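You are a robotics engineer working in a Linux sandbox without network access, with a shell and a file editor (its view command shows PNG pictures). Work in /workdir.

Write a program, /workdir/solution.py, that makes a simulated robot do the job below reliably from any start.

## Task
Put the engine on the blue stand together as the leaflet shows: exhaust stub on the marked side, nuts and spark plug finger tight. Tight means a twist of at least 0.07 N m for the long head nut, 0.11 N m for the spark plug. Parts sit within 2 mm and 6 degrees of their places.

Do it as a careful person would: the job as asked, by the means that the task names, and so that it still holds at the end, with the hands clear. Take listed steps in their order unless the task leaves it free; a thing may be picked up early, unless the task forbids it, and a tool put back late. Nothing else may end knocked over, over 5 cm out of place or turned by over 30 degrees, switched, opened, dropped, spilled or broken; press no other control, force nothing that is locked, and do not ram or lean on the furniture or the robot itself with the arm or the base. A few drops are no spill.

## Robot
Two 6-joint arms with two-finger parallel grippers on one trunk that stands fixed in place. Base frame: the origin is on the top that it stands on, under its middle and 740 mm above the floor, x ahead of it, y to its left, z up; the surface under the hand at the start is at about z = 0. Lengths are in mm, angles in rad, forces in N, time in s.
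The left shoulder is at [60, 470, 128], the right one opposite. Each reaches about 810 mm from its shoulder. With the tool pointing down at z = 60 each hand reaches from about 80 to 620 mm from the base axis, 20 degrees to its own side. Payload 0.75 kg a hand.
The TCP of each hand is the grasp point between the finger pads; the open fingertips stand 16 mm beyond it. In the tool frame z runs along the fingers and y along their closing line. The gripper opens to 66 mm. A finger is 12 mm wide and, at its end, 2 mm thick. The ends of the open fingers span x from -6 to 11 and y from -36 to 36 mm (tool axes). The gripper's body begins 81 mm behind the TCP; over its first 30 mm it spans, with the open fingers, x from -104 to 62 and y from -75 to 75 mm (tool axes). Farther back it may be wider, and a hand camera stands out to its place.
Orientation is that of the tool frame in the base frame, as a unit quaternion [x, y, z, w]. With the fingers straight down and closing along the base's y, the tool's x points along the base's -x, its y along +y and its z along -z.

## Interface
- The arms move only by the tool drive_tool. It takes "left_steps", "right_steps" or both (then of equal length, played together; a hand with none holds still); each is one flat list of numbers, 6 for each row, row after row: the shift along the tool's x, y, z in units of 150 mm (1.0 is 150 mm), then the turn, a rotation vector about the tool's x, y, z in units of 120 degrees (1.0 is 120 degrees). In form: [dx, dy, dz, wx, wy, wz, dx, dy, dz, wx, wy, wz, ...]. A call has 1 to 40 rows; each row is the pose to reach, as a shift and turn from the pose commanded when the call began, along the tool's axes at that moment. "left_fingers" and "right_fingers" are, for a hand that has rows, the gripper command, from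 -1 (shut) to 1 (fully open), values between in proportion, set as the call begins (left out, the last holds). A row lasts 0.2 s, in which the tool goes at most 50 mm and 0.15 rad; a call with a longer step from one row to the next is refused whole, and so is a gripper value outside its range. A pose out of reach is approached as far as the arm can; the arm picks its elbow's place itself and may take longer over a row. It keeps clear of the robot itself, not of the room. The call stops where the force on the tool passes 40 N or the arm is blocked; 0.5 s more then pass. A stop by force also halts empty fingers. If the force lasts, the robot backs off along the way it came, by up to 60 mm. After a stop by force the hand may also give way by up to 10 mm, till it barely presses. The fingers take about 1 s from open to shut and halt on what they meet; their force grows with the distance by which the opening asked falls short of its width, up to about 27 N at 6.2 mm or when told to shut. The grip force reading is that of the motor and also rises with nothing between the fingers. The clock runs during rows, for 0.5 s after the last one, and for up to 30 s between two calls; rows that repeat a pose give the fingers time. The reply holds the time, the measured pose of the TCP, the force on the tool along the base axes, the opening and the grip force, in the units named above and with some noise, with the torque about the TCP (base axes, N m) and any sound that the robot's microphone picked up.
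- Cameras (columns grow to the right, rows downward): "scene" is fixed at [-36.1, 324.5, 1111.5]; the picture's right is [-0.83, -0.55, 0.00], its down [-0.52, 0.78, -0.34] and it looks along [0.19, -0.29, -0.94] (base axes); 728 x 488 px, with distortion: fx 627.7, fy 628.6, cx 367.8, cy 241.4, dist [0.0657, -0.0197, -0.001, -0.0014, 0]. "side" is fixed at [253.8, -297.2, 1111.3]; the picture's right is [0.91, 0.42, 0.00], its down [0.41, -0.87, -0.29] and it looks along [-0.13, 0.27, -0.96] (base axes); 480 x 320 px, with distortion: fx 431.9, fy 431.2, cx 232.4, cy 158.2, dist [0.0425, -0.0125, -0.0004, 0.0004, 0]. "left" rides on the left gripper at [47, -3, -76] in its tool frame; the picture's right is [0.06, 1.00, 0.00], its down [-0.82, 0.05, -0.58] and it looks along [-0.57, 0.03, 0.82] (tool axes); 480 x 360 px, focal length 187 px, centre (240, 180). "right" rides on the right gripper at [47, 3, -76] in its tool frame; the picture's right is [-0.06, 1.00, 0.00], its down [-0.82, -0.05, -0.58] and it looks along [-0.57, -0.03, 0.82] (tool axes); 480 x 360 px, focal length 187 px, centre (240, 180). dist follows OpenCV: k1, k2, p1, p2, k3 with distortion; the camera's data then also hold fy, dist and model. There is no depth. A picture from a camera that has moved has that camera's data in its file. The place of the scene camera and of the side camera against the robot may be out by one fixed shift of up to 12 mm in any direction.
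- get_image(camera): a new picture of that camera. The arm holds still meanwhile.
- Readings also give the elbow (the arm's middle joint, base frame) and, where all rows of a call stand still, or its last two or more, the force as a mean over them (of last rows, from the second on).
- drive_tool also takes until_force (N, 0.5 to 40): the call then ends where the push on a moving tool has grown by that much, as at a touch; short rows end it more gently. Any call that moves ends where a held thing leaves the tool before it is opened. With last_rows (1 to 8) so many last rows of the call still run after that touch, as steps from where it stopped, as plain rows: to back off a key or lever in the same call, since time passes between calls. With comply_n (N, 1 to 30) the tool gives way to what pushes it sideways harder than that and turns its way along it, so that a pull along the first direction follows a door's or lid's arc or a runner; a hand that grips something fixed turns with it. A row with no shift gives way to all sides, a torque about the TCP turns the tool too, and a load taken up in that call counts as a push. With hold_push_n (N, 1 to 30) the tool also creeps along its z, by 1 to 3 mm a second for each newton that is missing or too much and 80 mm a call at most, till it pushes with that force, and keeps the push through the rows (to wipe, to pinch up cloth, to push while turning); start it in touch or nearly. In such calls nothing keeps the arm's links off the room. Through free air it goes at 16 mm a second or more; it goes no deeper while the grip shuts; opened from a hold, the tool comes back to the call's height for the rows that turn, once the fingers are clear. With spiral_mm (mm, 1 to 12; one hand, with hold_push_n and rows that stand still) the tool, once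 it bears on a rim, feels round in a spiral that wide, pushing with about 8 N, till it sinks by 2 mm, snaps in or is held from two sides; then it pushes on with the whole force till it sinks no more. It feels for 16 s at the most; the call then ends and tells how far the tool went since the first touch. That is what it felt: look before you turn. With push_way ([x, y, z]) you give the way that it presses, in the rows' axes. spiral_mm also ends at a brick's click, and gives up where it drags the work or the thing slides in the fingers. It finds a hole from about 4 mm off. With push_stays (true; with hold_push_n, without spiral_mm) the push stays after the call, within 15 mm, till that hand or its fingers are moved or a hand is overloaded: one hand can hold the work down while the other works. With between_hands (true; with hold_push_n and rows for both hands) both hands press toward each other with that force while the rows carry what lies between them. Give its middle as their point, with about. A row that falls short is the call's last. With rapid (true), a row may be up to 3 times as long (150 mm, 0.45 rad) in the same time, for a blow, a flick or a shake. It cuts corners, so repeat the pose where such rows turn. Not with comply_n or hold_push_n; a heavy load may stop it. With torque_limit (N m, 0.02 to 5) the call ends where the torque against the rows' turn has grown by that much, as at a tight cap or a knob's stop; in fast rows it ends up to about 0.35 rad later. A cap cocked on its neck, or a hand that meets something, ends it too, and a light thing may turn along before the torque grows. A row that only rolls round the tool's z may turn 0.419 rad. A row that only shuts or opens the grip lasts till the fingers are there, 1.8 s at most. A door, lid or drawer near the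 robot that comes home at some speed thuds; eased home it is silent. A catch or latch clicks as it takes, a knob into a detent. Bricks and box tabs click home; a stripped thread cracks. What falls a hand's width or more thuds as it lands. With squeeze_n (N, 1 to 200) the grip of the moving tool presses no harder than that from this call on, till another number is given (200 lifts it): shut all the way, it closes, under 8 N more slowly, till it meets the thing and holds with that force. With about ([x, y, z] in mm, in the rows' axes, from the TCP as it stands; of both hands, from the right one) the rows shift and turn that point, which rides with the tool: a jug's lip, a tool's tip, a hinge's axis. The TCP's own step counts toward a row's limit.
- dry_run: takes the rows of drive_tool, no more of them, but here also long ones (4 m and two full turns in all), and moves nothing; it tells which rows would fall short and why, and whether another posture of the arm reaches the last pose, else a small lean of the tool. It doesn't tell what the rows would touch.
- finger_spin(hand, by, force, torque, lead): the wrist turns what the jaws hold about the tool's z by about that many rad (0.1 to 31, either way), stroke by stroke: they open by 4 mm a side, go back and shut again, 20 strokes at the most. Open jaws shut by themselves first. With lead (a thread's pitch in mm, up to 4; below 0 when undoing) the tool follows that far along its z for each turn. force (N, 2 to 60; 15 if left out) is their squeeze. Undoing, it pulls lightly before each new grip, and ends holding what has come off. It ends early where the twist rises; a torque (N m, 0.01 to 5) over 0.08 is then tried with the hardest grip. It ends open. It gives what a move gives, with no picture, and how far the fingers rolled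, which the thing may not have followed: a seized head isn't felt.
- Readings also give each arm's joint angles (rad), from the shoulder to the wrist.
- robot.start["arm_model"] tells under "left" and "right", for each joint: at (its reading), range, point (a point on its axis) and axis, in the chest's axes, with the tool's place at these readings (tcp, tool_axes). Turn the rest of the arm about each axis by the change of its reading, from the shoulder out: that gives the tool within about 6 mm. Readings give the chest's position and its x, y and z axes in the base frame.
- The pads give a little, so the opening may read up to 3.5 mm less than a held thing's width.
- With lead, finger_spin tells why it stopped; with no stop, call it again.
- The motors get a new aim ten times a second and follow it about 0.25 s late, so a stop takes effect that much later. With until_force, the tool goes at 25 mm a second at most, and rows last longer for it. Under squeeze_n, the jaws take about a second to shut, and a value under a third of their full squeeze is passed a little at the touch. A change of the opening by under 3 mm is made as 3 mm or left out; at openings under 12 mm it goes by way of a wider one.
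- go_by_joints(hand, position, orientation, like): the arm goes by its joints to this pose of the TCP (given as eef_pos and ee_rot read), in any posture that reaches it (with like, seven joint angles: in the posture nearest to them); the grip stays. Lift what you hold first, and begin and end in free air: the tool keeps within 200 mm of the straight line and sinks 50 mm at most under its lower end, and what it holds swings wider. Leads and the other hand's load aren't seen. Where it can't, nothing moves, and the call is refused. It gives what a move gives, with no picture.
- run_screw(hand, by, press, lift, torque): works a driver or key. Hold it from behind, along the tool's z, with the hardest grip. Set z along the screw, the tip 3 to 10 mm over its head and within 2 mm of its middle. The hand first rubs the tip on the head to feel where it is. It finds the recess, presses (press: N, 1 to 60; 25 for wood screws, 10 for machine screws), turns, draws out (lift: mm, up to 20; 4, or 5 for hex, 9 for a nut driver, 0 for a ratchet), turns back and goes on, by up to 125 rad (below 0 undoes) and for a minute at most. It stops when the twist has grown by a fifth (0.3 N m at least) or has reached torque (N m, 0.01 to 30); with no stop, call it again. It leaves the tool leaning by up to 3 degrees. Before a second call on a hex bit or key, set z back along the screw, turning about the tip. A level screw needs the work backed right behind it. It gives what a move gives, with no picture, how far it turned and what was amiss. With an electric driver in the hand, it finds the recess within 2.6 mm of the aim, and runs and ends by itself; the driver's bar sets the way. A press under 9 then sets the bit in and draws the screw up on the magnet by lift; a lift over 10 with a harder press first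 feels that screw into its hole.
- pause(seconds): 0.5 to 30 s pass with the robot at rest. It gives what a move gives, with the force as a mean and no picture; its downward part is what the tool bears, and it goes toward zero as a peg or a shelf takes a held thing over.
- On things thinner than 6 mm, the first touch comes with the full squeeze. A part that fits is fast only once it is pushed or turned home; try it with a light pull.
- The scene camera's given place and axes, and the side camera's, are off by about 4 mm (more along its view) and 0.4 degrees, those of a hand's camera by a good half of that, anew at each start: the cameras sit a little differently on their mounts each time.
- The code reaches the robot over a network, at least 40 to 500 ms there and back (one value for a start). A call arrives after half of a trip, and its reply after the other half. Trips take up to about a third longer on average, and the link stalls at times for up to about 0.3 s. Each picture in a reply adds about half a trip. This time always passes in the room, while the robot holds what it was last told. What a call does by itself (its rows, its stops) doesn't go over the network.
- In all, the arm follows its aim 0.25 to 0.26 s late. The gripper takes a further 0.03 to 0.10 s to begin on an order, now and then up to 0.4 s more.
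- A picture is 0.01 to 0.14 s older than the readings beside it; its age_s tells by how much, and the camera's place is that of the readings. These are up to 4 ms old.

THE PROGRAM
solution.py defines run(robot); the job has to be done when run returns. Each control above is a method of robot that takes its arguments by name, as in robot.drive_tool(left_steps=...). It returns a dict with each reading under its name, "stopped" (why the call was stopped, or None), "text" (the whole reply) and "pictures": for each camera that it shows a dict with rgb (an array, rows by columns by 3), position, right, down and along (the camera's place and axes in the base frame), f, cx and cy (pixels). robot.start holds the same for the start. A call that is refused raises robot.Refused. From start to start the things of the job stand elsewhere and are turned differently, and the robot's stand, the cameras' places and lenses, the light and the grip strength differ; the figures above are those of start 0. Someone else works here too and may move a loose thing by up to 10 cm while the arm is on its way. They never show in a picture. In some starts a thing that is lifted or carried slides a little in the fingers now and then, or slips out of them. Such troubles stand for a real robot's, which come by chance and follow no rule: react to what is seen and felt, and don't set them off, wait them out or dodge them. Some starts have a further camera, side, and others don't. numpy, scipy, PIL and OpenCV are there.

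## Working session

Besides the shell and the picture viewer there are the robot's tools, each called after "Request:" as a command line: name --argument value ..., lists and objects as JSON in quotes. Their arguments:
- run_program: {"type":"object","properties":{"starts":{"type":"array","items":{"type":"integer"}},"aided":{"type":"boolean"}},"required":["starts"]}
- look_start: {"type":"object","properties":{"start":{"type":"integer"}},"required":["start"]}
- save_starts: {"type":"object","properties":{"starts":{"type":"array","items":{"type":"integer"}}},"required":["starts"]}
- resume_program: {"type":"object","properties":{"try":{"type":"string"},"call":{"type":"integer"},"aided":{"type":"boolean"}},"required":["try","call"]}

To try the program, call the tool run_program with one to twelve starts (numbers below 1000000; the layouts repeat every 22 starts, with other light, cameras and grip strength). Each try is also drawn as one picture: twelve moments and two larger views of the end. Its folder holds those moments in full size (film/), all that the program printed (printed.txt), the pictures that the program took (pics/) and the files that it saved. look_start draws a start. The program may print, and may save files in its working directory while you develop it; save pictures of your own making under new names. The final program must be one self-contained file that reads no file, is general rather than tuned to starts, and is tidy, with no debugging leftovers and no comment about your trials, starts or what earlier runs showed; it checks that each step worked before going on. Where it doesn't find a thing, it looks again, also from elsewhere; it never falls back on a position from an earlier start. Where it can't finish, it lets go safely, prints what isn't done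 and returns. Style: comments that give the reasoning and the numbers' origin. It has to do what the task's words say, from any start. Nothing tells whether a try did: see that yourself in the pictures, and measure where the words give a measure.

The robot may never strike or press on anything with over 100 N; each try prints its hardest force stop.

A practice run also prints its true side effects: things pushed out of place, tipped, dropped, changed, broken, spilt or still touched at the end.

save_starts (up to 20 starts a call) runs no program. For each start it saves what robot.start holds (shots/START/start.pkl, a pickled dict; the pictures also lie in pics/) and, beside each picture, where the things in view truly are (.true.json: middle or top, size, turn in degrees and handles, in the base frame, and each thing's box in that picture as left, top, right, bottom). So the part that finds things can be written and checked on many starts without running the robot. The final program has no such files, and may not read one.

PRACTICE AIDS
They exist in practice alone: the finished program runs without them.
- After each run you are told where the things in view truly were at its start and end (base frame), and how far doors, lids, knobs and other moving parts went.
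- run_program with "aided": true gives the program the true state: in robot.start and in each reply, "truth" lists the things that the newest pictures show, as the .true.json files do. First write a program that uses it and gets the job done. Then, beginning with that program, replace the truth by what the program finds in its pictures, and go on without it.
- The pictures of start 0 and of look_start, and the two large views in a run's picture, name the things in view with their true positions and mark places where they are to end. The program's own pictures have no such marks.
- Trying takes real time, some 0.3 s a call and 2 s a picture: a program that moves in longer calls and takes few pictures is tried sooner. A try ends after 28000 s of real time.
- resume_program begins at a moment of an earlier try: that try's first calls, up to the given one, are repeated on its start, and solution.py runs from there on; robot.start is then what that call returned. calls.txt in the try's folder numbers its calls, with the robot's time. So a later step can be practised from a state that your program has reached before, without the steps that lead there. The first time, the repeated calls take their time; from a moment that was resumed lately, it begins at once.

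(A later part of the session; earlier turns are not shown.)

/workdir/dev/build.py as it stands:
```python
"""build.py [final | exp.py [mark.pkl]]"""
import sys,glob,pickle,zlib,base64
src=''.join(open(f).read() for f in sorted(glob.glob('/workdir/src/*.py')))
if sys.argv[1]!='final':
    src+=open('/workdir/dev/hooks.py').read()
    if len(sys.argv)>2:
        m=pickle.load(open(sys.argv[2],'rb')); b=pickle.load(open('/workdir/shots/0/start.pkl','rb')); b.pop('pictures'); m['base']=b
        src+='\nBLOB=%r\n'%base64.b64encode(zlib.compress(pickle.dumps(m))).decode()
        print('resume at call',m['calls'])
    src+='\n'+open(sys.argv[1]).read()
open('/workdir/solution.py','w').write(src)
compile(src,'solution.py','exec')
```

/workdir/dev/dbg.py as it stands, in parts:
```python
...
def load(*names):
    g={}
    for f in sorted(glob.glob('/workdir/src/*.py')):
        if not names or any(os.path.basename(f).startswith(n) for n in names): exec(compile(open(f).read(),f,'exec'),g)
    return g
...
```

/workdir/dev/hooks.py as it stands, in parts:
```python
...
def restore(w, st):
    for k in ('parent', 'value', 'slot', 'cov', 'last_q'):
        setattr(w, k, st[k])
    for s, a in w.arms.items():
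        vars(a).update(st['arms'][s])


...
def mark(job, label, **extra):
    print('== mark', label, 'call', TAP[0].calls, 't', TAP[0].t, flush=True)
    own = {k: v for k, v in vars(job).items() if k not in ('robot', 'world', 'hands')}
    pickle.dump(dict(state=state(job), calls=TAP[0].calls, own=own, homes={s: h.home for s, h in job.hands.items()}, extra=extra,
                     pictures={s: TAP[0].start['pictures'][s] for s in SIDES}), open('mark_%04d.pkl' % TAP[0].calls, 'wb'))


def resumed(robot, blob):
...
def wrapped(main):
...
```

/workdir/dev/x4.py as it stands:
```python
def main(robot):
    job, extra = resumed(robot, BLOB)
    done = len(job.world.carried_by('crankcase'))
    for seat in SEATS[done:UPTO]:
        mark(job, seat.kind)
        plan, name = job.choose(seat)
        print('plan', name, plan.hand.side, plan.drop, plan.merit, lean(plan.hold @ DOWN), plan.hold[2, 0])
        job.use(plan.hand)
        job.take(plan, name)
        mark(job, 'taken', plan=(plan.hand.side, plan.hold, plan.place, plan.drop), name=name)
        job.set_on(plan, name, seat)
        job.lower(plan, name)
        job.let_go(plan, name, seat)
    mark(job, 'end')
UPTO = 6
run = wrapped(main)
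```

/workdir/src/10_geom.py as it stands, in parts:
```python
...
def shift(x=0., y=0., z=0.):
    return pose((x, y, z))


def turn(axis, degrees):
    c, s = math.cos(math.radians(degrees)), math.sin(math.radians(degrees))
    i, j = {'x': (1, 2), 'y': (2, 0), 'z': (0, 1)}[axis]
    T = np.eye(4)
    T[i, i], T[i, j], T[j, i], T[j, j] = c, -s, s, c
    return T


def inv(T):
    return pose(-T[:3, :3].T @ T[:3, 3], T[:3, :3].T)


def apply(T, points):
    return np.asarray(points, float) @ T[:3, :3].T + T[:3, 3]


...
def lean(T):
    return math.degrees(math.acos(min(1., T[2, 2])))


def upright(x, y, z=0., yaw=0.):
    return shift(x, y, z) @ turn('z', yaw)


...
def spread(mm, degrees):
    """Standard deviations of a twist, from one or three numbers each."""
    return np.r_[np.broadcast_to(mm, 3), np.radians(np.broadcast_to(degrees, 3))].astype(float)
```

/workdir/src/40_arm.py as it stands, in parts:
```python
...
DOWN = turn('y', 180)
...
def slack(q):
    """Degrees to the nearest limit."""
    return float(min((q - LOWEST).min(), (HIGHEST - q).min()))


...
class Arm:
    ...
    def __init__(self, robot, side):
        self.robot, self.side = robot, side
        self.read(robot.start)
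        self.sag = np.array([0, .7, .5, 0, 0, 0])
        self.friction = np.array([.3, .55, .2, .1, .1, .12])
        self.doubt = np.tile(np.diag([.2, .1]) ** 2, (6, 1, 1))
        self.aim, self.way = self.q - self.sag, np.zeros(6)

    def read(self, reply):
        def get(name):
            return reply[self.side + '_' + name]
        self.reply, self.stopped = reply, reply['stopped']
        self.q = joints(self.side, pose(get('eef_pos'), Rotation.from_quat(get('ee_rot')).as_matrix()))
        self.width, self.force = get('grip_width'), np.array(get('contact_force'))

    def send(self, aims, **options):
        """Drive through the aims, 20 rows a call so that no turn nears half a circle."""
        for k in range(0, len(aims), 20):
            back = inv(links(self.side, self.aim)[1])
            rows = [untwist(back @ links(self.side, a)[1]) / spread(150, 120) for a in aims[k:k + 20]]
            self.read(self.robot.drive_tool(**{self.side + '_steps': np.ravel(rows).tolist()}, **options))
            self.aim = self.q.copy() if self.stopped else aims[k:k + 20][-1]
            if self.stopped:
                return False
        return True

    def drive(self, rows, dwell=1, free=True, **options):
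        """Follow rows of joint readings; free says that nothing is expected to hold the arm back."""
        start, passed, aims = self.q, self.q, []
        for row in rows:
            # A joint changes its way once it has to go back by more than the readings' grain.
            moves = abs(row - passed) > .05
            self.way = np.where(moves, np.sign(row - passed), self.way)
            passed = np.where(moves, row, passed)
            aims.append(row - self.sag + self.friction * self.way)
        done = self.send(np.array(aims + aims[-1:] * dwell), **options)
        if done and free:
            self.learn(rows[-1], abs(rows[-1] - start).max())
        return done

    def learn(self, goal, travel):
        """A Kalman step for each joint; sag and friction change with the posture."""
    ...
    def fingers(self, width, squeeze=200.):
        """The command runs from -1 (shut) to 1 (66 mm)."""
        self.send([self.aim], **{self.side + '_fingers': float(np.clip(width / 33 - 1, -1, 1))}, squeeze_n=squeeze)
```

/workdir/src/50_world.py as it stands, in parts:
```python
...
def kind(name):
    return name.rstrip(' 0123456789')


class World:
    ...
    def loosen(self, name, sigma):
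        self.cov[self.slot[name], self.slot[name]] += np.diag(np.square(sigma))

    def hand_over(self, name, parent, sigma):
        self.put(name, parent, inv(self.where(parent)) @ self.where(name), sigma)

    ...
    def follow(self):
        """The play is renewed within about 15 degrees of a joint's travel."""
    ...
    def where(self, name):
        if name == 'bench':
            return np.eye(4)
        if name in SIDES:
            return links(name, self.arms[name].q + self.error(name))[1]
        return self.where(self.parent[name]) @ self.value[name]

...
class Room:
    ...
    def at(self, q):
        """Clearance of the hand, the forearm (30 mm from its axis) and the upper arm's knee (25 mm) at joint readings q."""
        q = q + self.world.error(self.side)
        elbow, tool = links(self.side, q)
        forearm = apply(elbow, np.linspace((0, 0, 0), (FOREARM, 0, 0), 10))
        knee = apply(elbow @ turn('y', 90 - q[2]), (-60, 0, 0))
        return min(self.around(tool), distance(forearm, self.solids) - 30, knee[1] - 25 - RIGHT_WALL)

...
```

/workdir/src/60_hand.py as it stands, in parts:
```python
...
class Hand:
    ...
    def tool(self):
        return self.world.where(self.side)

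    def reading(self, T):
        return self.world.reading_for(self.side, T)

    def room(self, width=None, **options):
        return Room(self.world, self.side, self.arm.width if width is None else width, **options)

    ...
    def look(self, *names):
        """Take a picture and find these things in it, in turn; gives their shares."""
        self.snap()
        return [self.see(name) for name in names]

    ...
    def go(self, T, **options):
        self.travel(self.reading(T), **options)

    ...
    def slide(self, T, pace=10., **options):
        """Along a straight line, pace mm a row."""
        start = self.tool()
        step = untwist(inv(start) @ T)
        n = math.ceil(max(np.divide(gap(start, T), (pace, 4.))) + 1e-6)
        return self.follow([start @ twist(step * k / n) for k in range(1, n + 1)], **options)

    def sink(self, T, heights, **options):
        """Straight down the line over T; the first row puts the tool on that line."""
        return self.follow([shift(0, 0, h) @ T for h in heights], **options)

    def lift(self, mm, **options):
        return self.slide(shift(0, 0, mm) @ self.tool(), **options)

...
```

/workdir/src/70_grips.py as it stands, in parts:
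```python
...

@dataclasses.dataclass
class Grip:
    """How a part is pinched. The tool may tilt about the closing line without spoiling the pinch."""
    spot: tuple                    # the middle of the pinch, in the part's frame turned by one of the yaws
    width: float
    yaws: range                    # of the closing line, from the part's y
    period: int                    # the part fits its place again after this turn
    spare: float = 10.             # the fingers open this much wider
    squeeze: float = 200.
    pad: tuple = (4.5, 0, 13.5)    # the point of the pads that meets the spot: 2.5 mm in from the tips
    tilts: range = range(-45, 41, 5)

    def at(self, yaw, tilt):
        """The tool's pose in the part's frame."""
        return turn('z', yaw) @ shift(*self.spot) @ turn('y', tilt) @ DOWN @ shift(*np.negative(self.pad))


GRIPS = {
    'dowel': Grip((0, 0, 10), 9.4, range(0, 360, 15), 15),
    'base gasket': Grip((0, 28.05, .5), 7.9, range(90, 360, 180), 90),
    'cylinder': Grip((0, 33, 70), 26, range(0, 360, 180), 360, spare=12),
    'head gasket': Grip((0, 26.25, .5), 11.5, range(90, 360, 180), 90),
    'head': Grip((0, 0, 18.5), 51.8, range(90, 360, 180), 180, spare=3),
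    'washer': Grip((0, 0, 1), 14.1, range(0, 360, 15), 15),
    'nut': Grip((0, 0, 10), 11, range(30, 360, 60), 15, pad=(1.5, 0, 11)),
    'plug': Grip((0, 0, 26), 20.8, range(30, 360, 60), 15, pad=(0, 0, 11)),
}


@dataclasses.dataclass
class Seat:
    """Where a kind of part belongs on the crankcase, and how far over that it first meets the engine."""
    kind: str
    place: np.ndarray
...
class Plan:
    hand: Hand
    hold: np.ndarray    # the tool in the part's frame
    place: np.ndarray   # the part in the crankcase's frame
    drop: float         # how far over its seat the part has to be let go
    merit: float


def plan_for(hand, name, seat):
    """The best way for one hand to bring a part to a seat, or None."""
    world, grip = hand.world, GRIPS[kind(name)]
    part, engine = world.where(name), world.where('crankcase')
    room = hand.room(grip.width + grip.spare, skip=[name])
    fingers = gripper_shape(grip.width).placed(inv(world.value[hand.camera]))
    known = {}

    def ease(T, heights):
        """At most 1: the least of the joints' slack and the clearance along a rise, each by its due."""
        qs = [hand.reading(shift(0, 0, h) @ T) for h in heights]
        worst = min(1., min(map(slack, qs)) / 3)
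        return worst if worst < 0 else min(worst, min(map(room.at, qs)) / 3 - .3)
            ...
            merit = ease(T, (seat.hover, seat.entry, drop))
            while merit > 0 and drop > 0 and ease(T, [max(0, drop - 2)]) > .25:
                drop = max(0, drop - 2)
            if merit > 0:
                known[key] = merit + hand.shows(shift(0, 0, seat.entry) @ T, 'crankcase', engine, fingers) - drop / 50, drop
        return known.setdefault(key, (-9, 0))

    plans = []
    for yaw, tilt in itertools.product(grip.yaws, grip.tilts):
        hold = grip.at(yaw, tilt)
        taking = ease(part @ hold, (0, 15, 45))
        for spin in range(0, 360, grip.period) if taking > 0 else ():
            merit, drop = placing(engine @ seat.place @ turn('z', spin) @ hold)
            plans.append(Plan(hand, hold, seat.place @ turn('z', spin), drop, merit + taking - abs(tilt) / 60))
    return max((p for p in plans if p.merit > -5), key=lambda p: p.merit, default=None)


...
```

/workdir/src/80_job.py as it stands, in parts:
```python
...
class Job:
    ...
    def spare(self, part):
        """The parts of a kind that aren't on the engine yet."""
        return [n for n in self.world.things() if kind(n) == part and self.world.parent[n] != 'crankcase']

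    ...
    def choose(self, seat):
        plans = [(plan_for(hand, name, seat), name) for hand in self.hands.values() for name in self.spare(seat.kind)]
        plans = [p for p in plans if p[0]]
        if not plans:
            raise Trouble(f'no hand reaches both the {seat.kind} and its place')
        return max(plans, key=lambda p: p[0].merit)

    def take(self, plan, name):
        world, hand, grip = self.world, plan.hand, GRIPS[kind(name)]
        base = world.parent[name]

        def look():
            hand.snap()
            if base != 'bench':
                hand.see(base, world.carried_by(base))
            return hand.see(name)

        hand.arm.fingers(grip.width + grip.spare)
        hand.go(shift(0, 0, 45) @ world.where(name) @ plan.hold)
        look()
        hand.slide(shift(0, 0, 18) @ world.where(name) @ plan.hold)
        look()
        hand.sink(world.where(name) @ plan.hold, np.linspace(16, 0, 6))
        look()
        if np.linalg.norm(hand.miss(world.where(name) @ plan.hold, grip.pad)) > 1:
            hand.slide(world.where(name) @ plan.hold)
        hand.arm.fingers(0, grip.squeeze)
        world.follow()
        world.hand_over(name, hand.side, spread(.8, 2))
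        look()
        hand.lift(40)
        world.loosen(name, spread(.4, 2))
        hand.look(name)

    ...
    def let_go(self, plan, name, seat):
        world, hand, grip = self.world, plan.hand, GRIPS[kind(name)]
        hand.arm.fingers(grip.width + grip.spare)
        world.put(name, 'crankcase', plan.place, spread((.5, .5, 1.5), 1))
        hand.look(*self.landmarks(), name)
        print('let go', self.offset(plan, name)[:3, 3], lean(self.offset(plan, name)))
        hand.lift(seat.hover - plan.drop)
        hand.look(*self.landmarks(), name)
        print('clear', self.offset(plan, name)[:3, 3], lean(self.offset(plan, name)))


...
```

View /workdir/v/a.png

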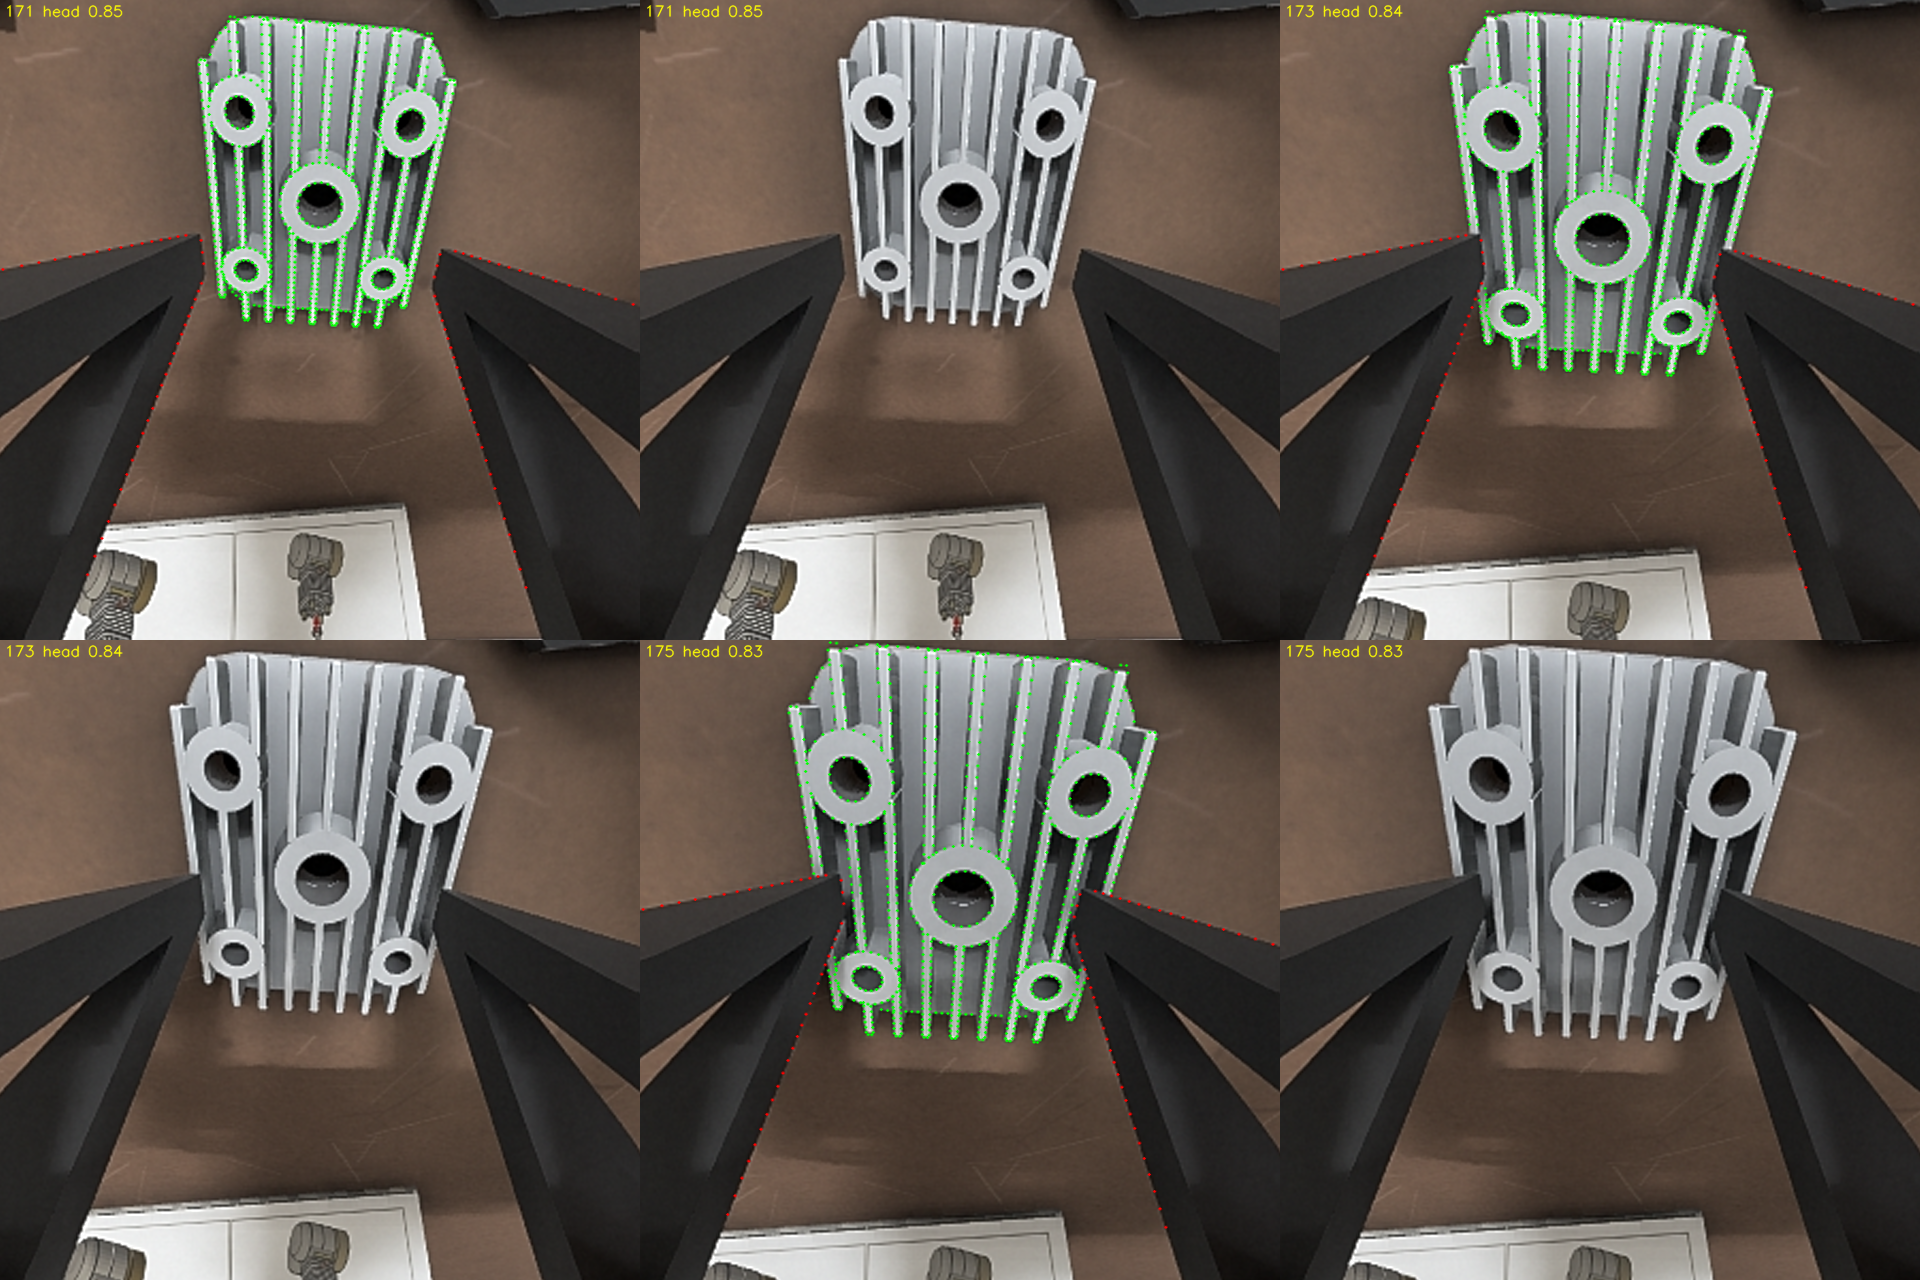

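```bash
cd /workdir
python3 - <<'E'
import json
for t in json.load(open('/workdir/shots/0/pics/000_scene.true.json'))['things']:
    if 'cyl' in t['name'] or 'plug' in t['name']: print(t)
E
cat > dev/x5.py <<'E'
def main(robot):
    job, extra = resumed(robot, BLOB)
    world = job.world; hand = job.hands['left']; arm = hand.arm; name = 'head'
    w = 40
    def hold(xi, y, ztip, yaw, tilt=5):
        return Grip((y, xi + w / 2, ztip), 0, None, 0, pad=(4.6, 0, 16)).at(yaw, tilt)
    arm.fingers(w)
    yaw = max((90, 270), key=lambda a: slack(hand.reading(world.where(name) @ hold(1, 0, 22, a))))
    print('yaw', yaw)
    hand.go(world.where(name) @ hold(1, 0, 60, yaw))
    hand.look(name)
    for xi, y in ((13.45, 30), (21.75, 0), (5.15, 30), (30, 40), (1, 0)):
        hand.slide(world.where(name) @ hold(xi, y, 34, yaw))
        hand.look(name)
        hand.sink(world.where(name) @ hold(xi, y, 0, yaw), [30, 27])
        hand.sink(world.where(name) @ hold(xi, y, 0, yaw), np.arange(25, 13, -1), free=False, until_force=6)
        hand.look(name)
        print('probe', xi, y, apply(inv(world.where(name)) @ hand.tool(), [(4.6, w / 2, 16), (4.6, -w / 2, 16)]).tolist(), arm.force)
        if xi > 2:
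            hand.lift(12, free=False)
    mark(job, 'in hole', yaw=yaw)
    arm.fingers(0)
    hand.look(name)
    print(apply(inv(world.where(name)) @ hand.tool(), [(4.6, arm.width / 2, 16), (4.6, -arm.width / 2, 16)]).tolist())
    world.hand_over(name, hand.side, spread(2, 3))
    hand.look(name)
    print(apply(inv(world.where(name)) @ hand.tool(), [(4.6, arm.width / 2, 16), (4.6, -arm.width / 2, 16)]).tolist())
    hand.lift(15)
    world.loosen(name, spread(1, 3))
    hand.look(name)
    print(apply(inv(world.where(name)) @ hand.tool(), [(4.6, arm.width / 2, 16), (4.6, -arm.width / 2, 16)]).tolist(), lean(world.where(name)), arm.width)
    mark(job, 'lifted')
run = wrapped(main)
E
python3 dev/build.py dev/x5.py runs/016_start22/mark_0168.pkl
```

```text
{'name': 'cylinder', 'centre': [280.0, 133.0, 39.0], 'size': [70.0, 102.0, 78.0], 'yaw': -79.0, 'tilt': 0, 'foot_top_z': [0.0, 78.0], 'box': [248, 241, 313, 300]}
{'name': 'cylinder head', 'centre': [206.0, 376.0, 11.0], 'size': [70.0, 92.0, 22.0], 'yaw': -98.0, 'tilt': 0, 'foot_top_z': [0.0, 22.0], 'box': [204, 387, 267, 451]}
{'name': 'spark plug', 'centre': [89.0, -296.0, 52.0], 'size': [24.0, 21.0, 72.0], 'yaw': -70.0, 'tilt': 0, 'foot_top_z': [16.0, 88.0], 'box': [490, 134, 503, 155]}
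resume at call 168
```

Request:
resume_program --try "016_start22" --call 168

```text
start 22: the program ran to its end; ended at 384 s after 37 calls; force stops 0; side effects: moped head is still touched; picture: runs/017_start22/film.png
truly, at the start (base frame, mm): dowel sleeve middle [44.0, -169.0, 20.0], turned -70.0 degrees; dowel sleeve middle [61.0, -216.0, 20.0], turned -70.0 degrees; base gasket middle [99.0, 252.0, 22.0], turned -100.0 degrees; cylinder middle [280.0, 133.0, 39.0], turned -79.0 degrees; head gasket middle [80.0, 149.0, 22.0], turned -100.0 degrees; cylinder head middle [206.0, 376.0, 11.0], turned -98.0 degrees; head washer middle [91.0, -152.0, 22.0], turned -70.0 degrees; head washer middle [108.0, -199.0, 22.0], turned -70.0 degrees; head washer middle [125.0, -246.0, 22.0], turned -70.0 degrees; head washer middle [141.0, -293.0, 22.0], turned -70.0 degrees; long head nut middle [138.0, -135.0, 22.0], turned -70.0 degrees; long head nut middle [155.0, -182.0, 22.0], turned -70.0 degrees; long head nut middle [172.0, -229.0, 22.0], turned -70.0 degrees; long head nut middle [188.0, -277.0, 22.0], turned -70.0 degrees; spark plug middle [89.0, -296.0, 52.0], turned -70.0 degrees; engine parts board middle [121.0, -221.0, 14.0], turned -70.0 degrees
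truly, at the end (base frame, mm): base gasket middle [199.0, 19.0, 119.0], turned 0.0 degrees; cylinder middle [195.0, 20.0, 148.0], turned -90.0 degrees; head gasket middle [199.0, 20.0, 188.0], turned -90.0 degrees; cylinder head middle [206.0, 379.0, 26.0], turned -98.0 degrees; head washer middle [91.0, -152.0, 22.0], turned -70.0 degrees; head washer middle [108.0, -199.0, 22.0], turned -70.0 degrees; head washer middle [125.0, -246.0, 22.0], turned -70.0 degrees; head washer middle [141.0, -293.0, 22.0], turned -70.0 degrees; long head nut middle [138.0, -135.0, 22.0], turned -70.0 degrees; long head nut middle [155.0, -182.0, 22.0], turned -70.0 degrees; long head nut middle [172.0, -229.0, 22.0], turned -70.0 degrees; long head nut middle [189.0, -276.0, 22.0], turned -70.0 degrees; spark plug middle [89.0, -296.0, 52.0], turned -70.0 degrees; gasket rest middle [89.0, 201.0, 11.0], turned -100.0 degrees; engine leaflet middle [512.0, 214.0, 133.0], turned -86.0 degrees; engine parts board middle [121.0, -221.0, 14.0], turned -70.0 degrees
, as far along as the tool got
   #193 t365 l n12 by [ -3.21  -0.22 -14.63] miss [2.71 0.32 8.33] dq [-0.36 -1.11 -1.06  0.11  1.92 -0.12] F [ 1.3 -0.8  0.2]
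   #194 see l head 0.81 moved [-0.65  0.6  -0.27  0.12  0.13 -0.04]
probe 30 40 [[-69.95433137695198, 41.88931866294928, 22.37666610054789], [-29.955524852331802, 42.12820750431129, 22.57264754732063]] [ 1.3 -0.8  0.2]
   #195 t367 l n2 by [ 0.1   0.05 11.92] miss [-0.8   0.25  1.58] dq [ 0.12 -0.55  0.12 -0.16  0.23 -0.04] F [ 0.9  1.  -3.3]
   #196 t369 l n6 by [-44.21 -22.92  -2.19] miss [0.81 0.42 3.09] dq [-0.07 -0.99 -0.02 -0.18  0.26 -0.24] F [ 1.8 -0.3 -0.4]
   #197 see l head 0.82 moved [-0.18  0.06  0.14  0.    0.03 -0.01]
   #198 t372 l n2 by [-0.88 -0.14 -9.9 ] miss [-1.02  0.84  0.7 ] dq [ 0.07 -0.12 -0.04 -0.2   0.5  -0.05] F [1.6 1.1 1.6]
   #199 drive_tool: {'until_force': 6} stopped in row 12 (left hand): the force on the tool changed by as much as was asked; the commanded pose now lies on the row's line, as far along as the tool got | time_s: 374.8 left joints allow a turn about the tool's z of: [3.316, -2.618] stopped in row 12 (left hand): the force on the tool changed by as much as was asked; the commanded pose now lies on the row's line, as far along as the tool got
   #199 t375 l n12 by [  0.89  -0.88 -13.6 ] miss [-1.69  0.98  2.9 ] dq [ 0.03 -0.53 -0.25 -0.12  1.33  0.37] F [ 1.6 -0.6 -1.1]
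   #200 see l head 0.81 moved [ 0.03  0.11 -0.03  0.02 -0.01  0.03]
probe 1 0 [[-41.84200202859332, -2.09391708738635, 17.10650602461283], [-1.8426638927741514, -1.9562277554398015, 16.922141320086208]] [ 1.6 -0.6 -1.1]
== mark in hole call 200 t 374.8
   #201 t377 l fingers 0.0 -> 30.4 force 27.2 moved [-0.1 -0.1 -0. ]
   #202 see l head 0.15 moved [0. 0. 0. 0. 0. 0.]
[[-36.92783748978009, -2.1590137069702457, 17.08137130272952], [-6.528338871753954, -2.0544364441580303, 16.941559397898335]]
   #203 see l head 0.79 moved [-2.13 -0.63 -0.02  0.07 -0.08 -0.61]
[[-34.759558560391014, -1.88056179484966, 17.15363449492069], [-4.363123417627271, -1.4534051776982668, 16.96851875765548]]
   #204 t383 l n2 by [ 0.15  0.05 14.89] miss [-0.15  0.75 -0.89] dq [-0.21  0.26  0.03 -0.   -0.03 -0.02] F [-0.1 -0.3 -4.2]
   #205 see l head 0.79 moved [-0.    0.01  0.01  0.07  0.01  0.  ]
[[-34.75954409830854, -1.8636157966510023, 17.12751113770232], [-4.3630322018804435, -1.438742657694572, 16.94989541176149]] 0.17362532119191765 30.4
== mark lifted call 205 t 383.2
calls 205 robot s 383.2 real s 72 cpu 13
```

```bash
cd /workdir; cut -c1-220 runs/017_start22/printed.txt | head -n 150
```

```text
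   #169 t330 l fingers 40.0 -> 40.0 force 0.0 moved [-0.9  0.2  0.2]
yaw 90
   #170 t334 l n15 by [   5.41  351.59 -178.22] miss [ 0.09 -0.99  1.72] dq [ 0.05 -0.12 -0.29  0.22  0.4  -0.33] F [ 0.1 -0.7  1.1]
   #171 see l head 0.84 moved [ 0.34 -0.23  0.38 -0.07 -0.05 -0.06]
   #172 t337 l n5 by [ 31.05   8.82 -27.12] miss [ 1.45 -0.22  0.62] dq [-0.05  0.2  -0.33 -0.03  0.15 -0.14] F [-2.3  0.1  0. ]
   #173 see l head 0.82 moved [ 0.69  0.11  0.13 -0.01 -0.06  0.14]
   #174 t339 l n2 by [-1.53 -0.22 -7.54] miss [ 0.03 -0.58  0.24] dq [ 0.32 -0.3   0.19 -0.19 -0.3   0.54] F [1.  0.8 0.8]
   #175 drive_tool: {'until_force': 6} stopped in row 6 (left hand): the force on the tool changed by as much as was asked; the commanded pose now lies on the row's line, as far along as the tool got | time_s: 341.0 left
   #175 t341 l n12 by [ -0.14   0.55 -13.15] miss [ 0.74 -0.65  8.95] dq [-0.15 -1.35 -0.99  0.3   2.39 -0.42] F [0.8 0.  1.3]
   #176 see l head 0.82 moved [-0.21  0.63  0.03  0.12  0.05 -0.06]
probe 13.45 30 [[-52.56780538161212, 30.128691591922394, 22.804657950009204], [-12.568557753835805, 30.115031987585585, 23.04961228666024]] [0.8 0.  1.3]
   #177 t343 l n2 by [ 0.09  0.04 11.93] miss [0.71 0.86 5.67] dq [ 0.19 -1.55 -0.05 -0.58  0.56  0.84] F [ 0.3 -0.9 -3. ]
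   #178 t345 l n4 by [-29.36  12.21  -6.6 ] miss [1.06 0.19 5.  ] dq [ 0.31 -1.57 -0.08 -0.47  0.48  0.85] F [ 2.5 -2.7  0.2]
   #179 see l head 0.84 moved [-0.12  0.25 -0.08  0.03  0.04  0.03]
   #180 t347 l n2 by [ -1.14   0.05 -12.11] miss [-0.06  0.95  1.61] dq [-0.22 -0.74  0.15 -0.09  0.13  0.01] F [ 0.3 -0.8  0.7]
   #181 drive_tool: {'until_force': 6} stopped in row 8 (left hand): the force on the tool changed by as much as was asked; the commanded pose now lies on the row's line, as far along as the tool got | time_s: 349.4 left
   #181 t349 l n12 by [ -0.06  -1.01 -14.52] miss [-0.24  0.91  9.02] dq [-0.09 -1.99 -0.69 -0.19  2.47  0.01] F [0.2 0.9 2.4]
   #182 see l head 0.83 moved [-0.04  0.15  0.1   0.03  0.02 -0.03]
probe 21.75 0 [[-62.58051398569479, -0.44796586213972045, 22.976966354921462], [-22.580536446861743, -0.45951521545344587, 22.93618026299138]] [0.2 0.9 2.4]
   #183 t351 l n2 by [ 0.11  0.05 11.92] miss [ 0.19 -1.55  1.88] dq [ 0.32 -0.58 -0.05  0.17  0.12 -0.03] F [-0.2  0.6 -3. ]
   #184 t353 l n4 by [ 27.78 -19.76  -2.84] miss [-0.58 -1.54  0.54] dq [ 0.6   0.08 -0.19 -0.15  0.33  0.54] F [-2.8  1.   0.1]
   #185 see l head 0.82 moved [ 0.09 -0.24  0.01 -0.04 -0.    0.03]
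   #186 t355 l n2 by [ 0.13  1.57 -7.56] miss [-0.63 -1.77  0.46] dq [ 0.37 -0.22  0.08  0.21 -0.07 -0.03] F [0.2 0.  1.9]
   #187 drive_tool: {'until_force': 6} stopped in row 7 (left hand): the force on the tool changed by as much as was asked; the commanded pose now lies on the row's line, as far along as the tool got | time_s: 357.2 left
   #187 t357 l n12 by [  0.52   1.72 -13.37] miss [ 0.78 -0.42  8.97] dq [ 0.3  -1.35 -0.99 -0.35  2.38  0.06] F [0.2 0.3 2.3]
   #188 see l head 0.82 moved [ 0.05  0.16  0.02  0.03 -0.    0.  ]
probe 5.15 30 [[-44.96361866199983, 30.77657325123671, 23.07314118573258], [-4.9654806730620855, 30.426068789908467, 22.91157373700336]] [0.2 0.3 2.3]
   #189 t359 l n2 by [ 0.1   0.04 11.92] miss [3.6  0.86 2.48] dq [-0.28 -0.49 -0.22 -0.38 -0.27  0.03] F [-0.5  0.1 -2.1]
   #190 t361 l n3 by [ 8.78 22.45 -3.41] miss [1.82 0.75 0.81] dq [-0.16 -0.2  -0.05 -0.21 -0.28 -0.21] F [-2.9 -0.4 -1. ]
   #191 see l head 0.83 moved [ 0.94 -0.51  0.26 -0.09 -0.14  0.03]
   #192 t363 l n2 by [-2.5  -1.39 -7.73] miss [3.1  0.19 1.73] dq [-0.36 -0.3  -0.21  0.13 -0.32 -0.16] F [-0.1 -0.1  1.1]
   #193 drive_tool: {'until_force': 6} stopped in row 8 (left hand): the force on the tool changed by as much as was asked; the commanded pose now lies on the row's line, as far along as the tool got | time_s: 365.2 left
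   #193 t365 l n12 by [ -3.21  -0.22 -14.63] miss [2.71 0.32 8.33] dq [-0.36 -1.11 -1.06  0.11  1.92 -0.12] F [ 1.3 -0.8  0.2]
   #194 see l head 0.81 moved [-0.65  0.6  -0.27  0.12  0.13 -0.04]
probe 30 40 [[-69.95433137695198, 41.88931866294928, 22.37666610054789], [-29.955524852331802, 42.12820750431129, 22.57264754732063]] [ 1.3 -0.8  0.2]
   #195 t367 l n2 by [ 0.1   0.05 11.92] miss [-0.8   0.25  1.58] dq [ 0.12 -0.55  0.12 -0.16  0.23 -0.04] F [ 0.9  1.  -3.3]
   #196 t369 l n6 by [-44.21 -22.92  -2.19] miss [0.81 0.42 3.09] dq [-0.07 -0.99 -0.02 -0.18  0.26 -0.24] F [ 1.8 -0.3 -0.4]
   #197 see l head 0.82 moved [-0.18  0.06  0.14  0.    0.03 -0.01]
   #198 t372 l n2 by [-0.88 -0.14 -9.9 ] miss [-1.02  0.84  0.7 ] dq [ 0.07 -0.12 -0.04 -0.2   0.5  -0.05] F [1.6 1.1 1.6]
   #199 drive_tool: {'until_force': 6} stopped in row 12 (left hand): the force on the tool changed by as much as was asked; the commanded pose now lies on the row's line, as far along as the tool got | time_s: 374.8 lef
   #199 t375 l n12 by [  0.89  -0.88 -13.6 ] miss [-1.69  0.98  2.9 ] dq [ 0.03 -0.53 -0.25 -0.12  1.33  0.37] F [ 1.6 -0.6 -1.1]
   #200 see l head 0.81 moved [ 0.03  0.11 -0.03  0.02 -0.01  0.03]
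probe 1 0 [[-41.84200202859332, -2.09391708738635, 17.10650602461283], [-1.8426638927741514, -1.9562277554398015, 16.922141320086208]] [ 1.6 -0.6 -1.1]
== mark in hole call 200 t 374.8
   #201 t377 l fingers 0.0 -> 30.4 force 27.2 moved [-0.1 -0.1 -0. ]
   #202 see l head 0.15 moved [0. 0. 0. 0. 0. 0.]
[[-36.92783748978009, -2.1590137069702457, 17.08137130272952], [-6.528338871753954, -2.0544364441580303, 16.941559397898335]]
   #203 see l head 0.79 moved [-2.13 -0.63 -0.02  0.07 -0.08 -0.61]
[[-34.759558560391014, -1.88056179484966, 17.15363449492069], [-4.363123417627271, -1.4534051776982668, 16.96851875765548]]
   #204 t383 l n2 by [ 0.15  0.05 14.89] miss [-0.15  0.75 -0.89] dq [-0.21  0.26  0.03 -0.   -0.03 -0.02] F [-0.1 -0.3 -4.2]
   #205 see l head 0.79 moved [-0.    0.01  0.01  0.07  0.01  0.  ]
[[-34.75954409830854, -1.8636157966510023, 17.12751113770232], [-4.3630322018804435, -1.438742657694572, 16.94989541176149]] 0.17362532119191765 30.4
== mark lifted call 205 t 383.2
calls 205 robot s 383.2 real s 72 cpu 13
```

```bash
cd /workdir
python3 - <<'E'
p='src/40_arm.py'; s=open(p).read()
s=s.replace('''        self.aim, self.way = self.q - self.sag, np.zeros(6)
''','''        self.aim, self.way, self.unsure = self.q - self.sag, np.zeros(6), False
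''')
s=s.replace('''            self.aim = self.q.copy() if self.stopped else aims[k:k + 20][-1]
            if self.stopped:
                return False
''','''            self.aim = aims[k:k + 20][-1]
            if self.stopped:
                self.aim, self.unsure = self.q.copy(), True
                return False
''')
s=s.replace('''        if done and free:
            self.learn(rows[-1], abs(rows[-1] - start).max())
        return done
''','''        if done and free and self.unsure:
            # A stop has moved the robot's own aim; free again, the joints tell where it lies.
            # Only shoulder and elbow truly sag.
            self.sag = np.clip(self.sag, [0, .4, .2, 0, 0, 0], [0, 1.6, 1.4, 0, 0, 0])
            self.aim, self.unsure = self.q - self.sag + self.friction * self.way, False
            self.doubt += np.diag([.15, 0]) ** 2
        elif done and free:
            self.learn(rows[-1], abs(rows[-1] - start).max())
        return done
''')
open(p,'w').write(s)

p='src/70_grips.py'; s=open(p).read()
a=s.index('@dataclasses.dataclass\nclass Grip'); b=s.index('@dataclasses.dataclass\nclass Seat')
s=s[:a]+'''@dataclasses.dataclass
class Grip:
    """How a part is pinched. The tool may tilt about the closing line without spoiling the pinch."""
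    spot: tuple                    # the middle of the pinch, in the part's frame turned by one of the yaws
    width: float
    yaws: range                    # of the closing line, from the part's y
    period: int                    # the part fits its place again after this turn
    spare: float = 10.             # the fingers open this much wider
    pad: tuple = (4.2, 0, 12)      # the point of the pads that meets the spot: 4 mm in from the tips
    tilts: range = range(-45, 41, 5)

    def holds(self):
        """The tool's possible poses in the part's frame."""
        for yaw, flip, tilt in itertools.product(self.yaws, (0, 180) if self.spot[1] else (0,), self.tilts):
            yield turn('z', yaw) @ shift(*self.spot) @ turn('z', flip) @ turn('y', tilt) @ DOWN @ shift(*np.negative(self.pad))


# Gaskets, cylinder and head are about as wide as the open jaws or wider, so one finger goes into their
# middle hole. A fingertip just fits the head's plug hole, if it stands nearly upright.
GRIPS = {
    'dowel': [Grip((0, 0, 9), 9.4, range(0, 360, 15), 15)],
    'base gasket': [Grip((0, 28.05, .5), 7.9, range(90, 360, 180), 90)],
    'cylinder': [Grip((0, 33, 70), 26, range(0, 360, 180), 360, spare=12)],
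    'head gasket': [Grip((0, 26.25, .5), 11.5, range(90, 360, 180), 90)],
    'head': [Grip((0, (side + 4.4) / 2, 21), side - 4.4, range(yaw, 360, 180), 180, spare=7, tilts=range(-25, 11, 5))
             for side, yaw in ((35, 90), (46, 0))],
    'washer': [Grip((0, 0, 1), 14.1, range(0, 360, 15), 15)],
    'nut': [Grip((0, 0, 11), 11, range(30, 360, 60), 15, pad=(0, 0, 9), tilts=range(-10, 11, 2))],
    'plug': [Grip((0, 0, 28), 20.8, range(30, 360, 60), 15, pad=(0, 0, 10))],
}


'''+s[b:]
s=s.replace('''    hand: Hand
    hold''','''    hand: Hand
    grip: Grip
    hold''')
s=s.replace('''def plan_for(hand, name, seat):''','''def plan_for(hand, name, seat, grip):''')
s=s.replace('''    world, grip = hand.world, GRIPS[kind(name)]
''','''    world = hand.world
''')
s=s.replace('''    for yaw, tilt in itertools.product(grip.yaws, grip.tilts):
        hold = grip.at(yaw, tilt)
''','''    for hold in grip.holds():
''')
s=s.replace('''Plan(hand, hold, seat.place @ turn('z', spin), drop, merit + taking - abs(tilt) / 60)''','''Plan(hand, grip, hold, seat.place @ turn('z', spin), drop, merit + taking - lean(hold @ DOWN) / 60)''')
s=s.replace('''    room = hand.room(grip.width + grip.spare, skip=[name])''','''    room = hand.room(grip.width + grip.spare, skip=[name])''')
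open(p,'w').write(s)

p='src/80_job.py'; s=open(p).read()
s=s.replace('''(plan_for(hand, name, seat), name) for hand in self.hands.values() for name in self.spare(seat.kind)]''','''(plan_for(hand, name, seat, grip), name) for hand in self.hands.values()
                 for name in self.spare(seat.kind) for grip in GRIPS[seat.kind]]''')
s=s.replace('''plan.hand, GRIPS[kind(name)]''','''plan.hand, plan.grip''')
a=s.index("        hand.sink(world.where(name) @ plan.hold, np.linspace(16, 0, 6))"); b=s.index("        world.follow()\n        world.hand_over")
s=s[:a]+'''        for attempt in range(4):
            # The last 7 mm go along the fingers.
            goal = world.where(name) @ plan.hold
            path = [shift(0, 0, h) @ goal @ shift(0, 0, -7) for h in (8, 5, 2)] + [goal @ shift(0, 0, -d) for d in (7, 5, 3, 1.5, 0)]
            hand.follow(path, **({'until_force': 8, 'free': False} if name == 'head' else {}))
            look()
            miss = apply(inv(world.where(name) @ plan.hold) @ hand.tool(), grip.pad) - grip.pad
            print('take miss', miss)
            if (abs(miss) < (2.2, 2.5, 1.8)).all():
                break
            hand.slide(hand.tool() @ shift(0, 0, -7), free=False)
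            hand.lift(12)
        hand.arm.fingers(0)
'''+s[b:]
s=s.replace("world.hand_over(name, hand.side, spread(.8, 2))","world.hand_over(name, hand.side, spread(1.2, 2))")
s=s.replace('''        hand.lift(seat.hover - plan.drop)
''','''        hand.slide(hand.tool() @ shift(0, 0, -7), free=False)
        hand.lift(seat.hover - plan.drop)
''')
open(p,'w').write(s)
E
sed -i 's/UPTO = 6/UPTO = 10/' dev/x4.py
python3 dev/build.py dev/x4.py runs/016_start22/mark_0168.pkl; sed -i "s/        vars(a).update(st\['arms'\]\[s\])/        vars(a).update(st['arms'][s])/" dev/hooks.py
```

```text
resume at call 168
```

Request:
resume_program --try "016_start22" --call 168

```text
start 22: the program ran to its end; ended at 378 s after 25 calls; force stops 0; side effects: none; picture: runs/018_start22/film.png
truly, at the start (base frame, mm): dowel sleeve middle [44.0, -169.0, 20.0], turned -70.0 degrees; dowel sleeve middle [61.0, -216.0, 20.0], turned -70.0 degrees; base gasket middle [99.0, 252.0, 22.0], turned -100.0 degrees; cylinder middle [280.0, 133.0, 39.0], turned -79.0 degrees; head gasket middle [80.0, 149.0, 22.0], turned -100.0 degrees; cylinder head middle [206.0, 376.0, 11.0], turned -98.0 degrees; head washer middle [91.0, -152.0, 22.0], turned -70.0 degrees; head washer middle [108.0, -199.0, 22.0], turned -70.0 degrees; head washer middle [125.0, -246.0, 22.0], turned -70.0 degrees; head washer middle [141.0, -293.0, 22.0], turned -70.0 degrees; long head nut middle [138.0, -135.0, 22.0], turned -70.0 degrees; long head nut middle [155.0, -182.0, 22.0], turned -70.0 degrees; long head nut middle [172.0, -229.0, 22.0], turned -70.0 degrees; long head nut middle [188.0, -277.0, 22.0], turned -70.0 degrees; spark plug middle [89.0, -296.0, 52.0], turned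 -70.0 degrees; engine parts board middle [121.0, -221.0, 14.0], turned -70.0 degrees
truly, at the end (base frame, mm): cylinder middle [195.0, 20.0, 148.0], turned -90.0 degrees; head gasket middle [199.0, 20.0, 188.0], turned -90.0 degrees; cylinder head middle [200.0, 20.0, 199.0], turned -90.0 degrees; head washer middle [91.0, -152.0, 22.0], turned -70.0 degrees; head washer middle [108.0, -199.0, 22.0], turned -70.0 degrees; head washer middle [125.0, -246.0, 22.0], turned -70.0 degrees; head washer middle [141.0, -293.0, 22.0], turned -70.0 degrees; long head nut middle [138.0, -135.0, 22.0], turned -70.0 degrees; long head nut middle [155.0, -182.0, 22.0], turned -70.0 degrees; long head nut middle [172.0, -229.0, 22.0], turned -70.0 degrees; long head nut middle [189.0, -276.0, 22.0], turned -70.0 degrees; spark plug middle [89.0, -296.0, 52.0], turned -70.0 degrees; gasket rest middle [89.0, 201.0, 11.0], turned -100.0 degrees; engine parts board middle [121.0, -221.0, 14.0], turned -70.0 degrees; engine leaflet middle [512.0, 214.0, 133.0], turned -86.0 degrees
77  0.89 -0.61] dq [-0.26  0.15 -0.12  0.03  0.25  0.11] F [ 2.1 -6.7  0.4]
   #184 see l crankcase 0.88 moved [-0.3   0.17 -0.05  0.03  0.05 -0.01]
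   #184 see l cylinder 0.00 moved [0. 0. 0. 0. 0. 0.]
   #184 see l head 0.75 moved [ 0.01  0.01 -0.01  0.01 -0.01 -0.01]
over [-1.01  2.05 36.63] 0.24185027587832425
   #185 t364 l n11 by [-1.92 -0.73 -8.93] miss [ 0.52  0.13 -0.07] dq [-0.11  0.24 -0.36  0.11  0.39 -0.17] F [ 2.3 -6.2  0.2]
   #186 see l crankcase 0.81 moved [-0.18  0.14 -0.04  0.03  0.03 -0.01]
   #186 see l cylinder 0.00 moved [0. 0. 0. 0. 0. 0.]
   #186 see l head 0.75 moved [ 0.    0.   -0.   -0.    0.01  0.01]
after [-0.27  0.5  -6.12] 0.27755730380191607 [ 2.3 -6.2  0.2]
   #187 t369 l n6 by [ -0.63   0.16 -27.79] miss [ 0.43 -0.16  0.89] dq [-0.05 -0.11 -0.    0.02 -0.13 -0.16] F [ 2.5 -5.2 -0.5]
   #188 see l crankcase 0.69 moved [-0.17 -0.14 -0.1  -0.01  0.01 -0.02]
   #188 see l cylinder 0.00 moved [0. 0. 0. 0. 0. 0.]
   #188 see l head 0.71 moved [-0.    0.01 -0.02  0.02 -0.01  0.02]
lower 0 [0.05 0.43 1.02] 0.21706520109049796 [ 2.5 -5.2 -0.5]
   #189 t372 l fingers 37.6 -> 38.2 force 0.0 moved [-0.5  0.6  1.7]
   #190 see l crankcase 0.69 moved [-0.07  0.03 -0.03  0.01  0.01  0.  ]
   #190 see l cylinder 0.00 moved [0. 0. 0. 0. 0. 0.]
   #190 see l head 0.73 moved [-0.26  0.16  0.97  0.02 -0.03 -0.09]
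   #190 see l head 0.73 moved [-0.01  0.    0.01  0.01  0.01  0.  ]
let go [-0.24  0.15  0.96] 0.03166664289017073
   #191 t375 l n1 by [0.01 0.05 7.01] miss [-0.01 -0.85  0.79] dq [ 0.04 -0.09 -0.02 -0.01 -0.25  0.02] F [-1.5  4.1 -1.9]
   #192 t378 l n6 by [ 0.06 -0.46 51.9 ] miss [-0.16 -0.34  1.8 ] dq [ 0.03  0.14 -0.58  0.01  0.33 -0.1 ] F [-1.9  4.4 -3.7]
   #193 see l crankcase 0.80 moved [-0.72  0.6  -0.3   0.13  0.09 -0.04]
   #193 see l cylinder 0.00 moved [0. 0. 0. 0. 0. 0.]
   #193 see l head 0.76 moved [ 0.07  0.02  0.18 -0.01 -0.01 -0.01]
   #193 see l head 0.76 moved [ 0.   -0.    0.02 -0.01  0.01 -0.  ]
clear [-0.21  0.17  0.99] 0.0007772290300099817
== mark washer call 193 t 377.6
Traceback (most recent call last):
  File "solution.py", line 1377, in run
    main(TAP[0])
    ~~~~^^^^^^^^
  File "solution.py", line 1392, in main
    plan, name = job.choose(seat)
                 ~~~~~~~~~~^^^^^^
  File "solution.py", line 1184, in choose
    raise Trouble(f'no hand reaches both the {seat.kind} and its place')
<run_path>.Trouble: no hand reaches both the washer and its place

calls 193 robot s 377.6 real s 91 cpu 21
```

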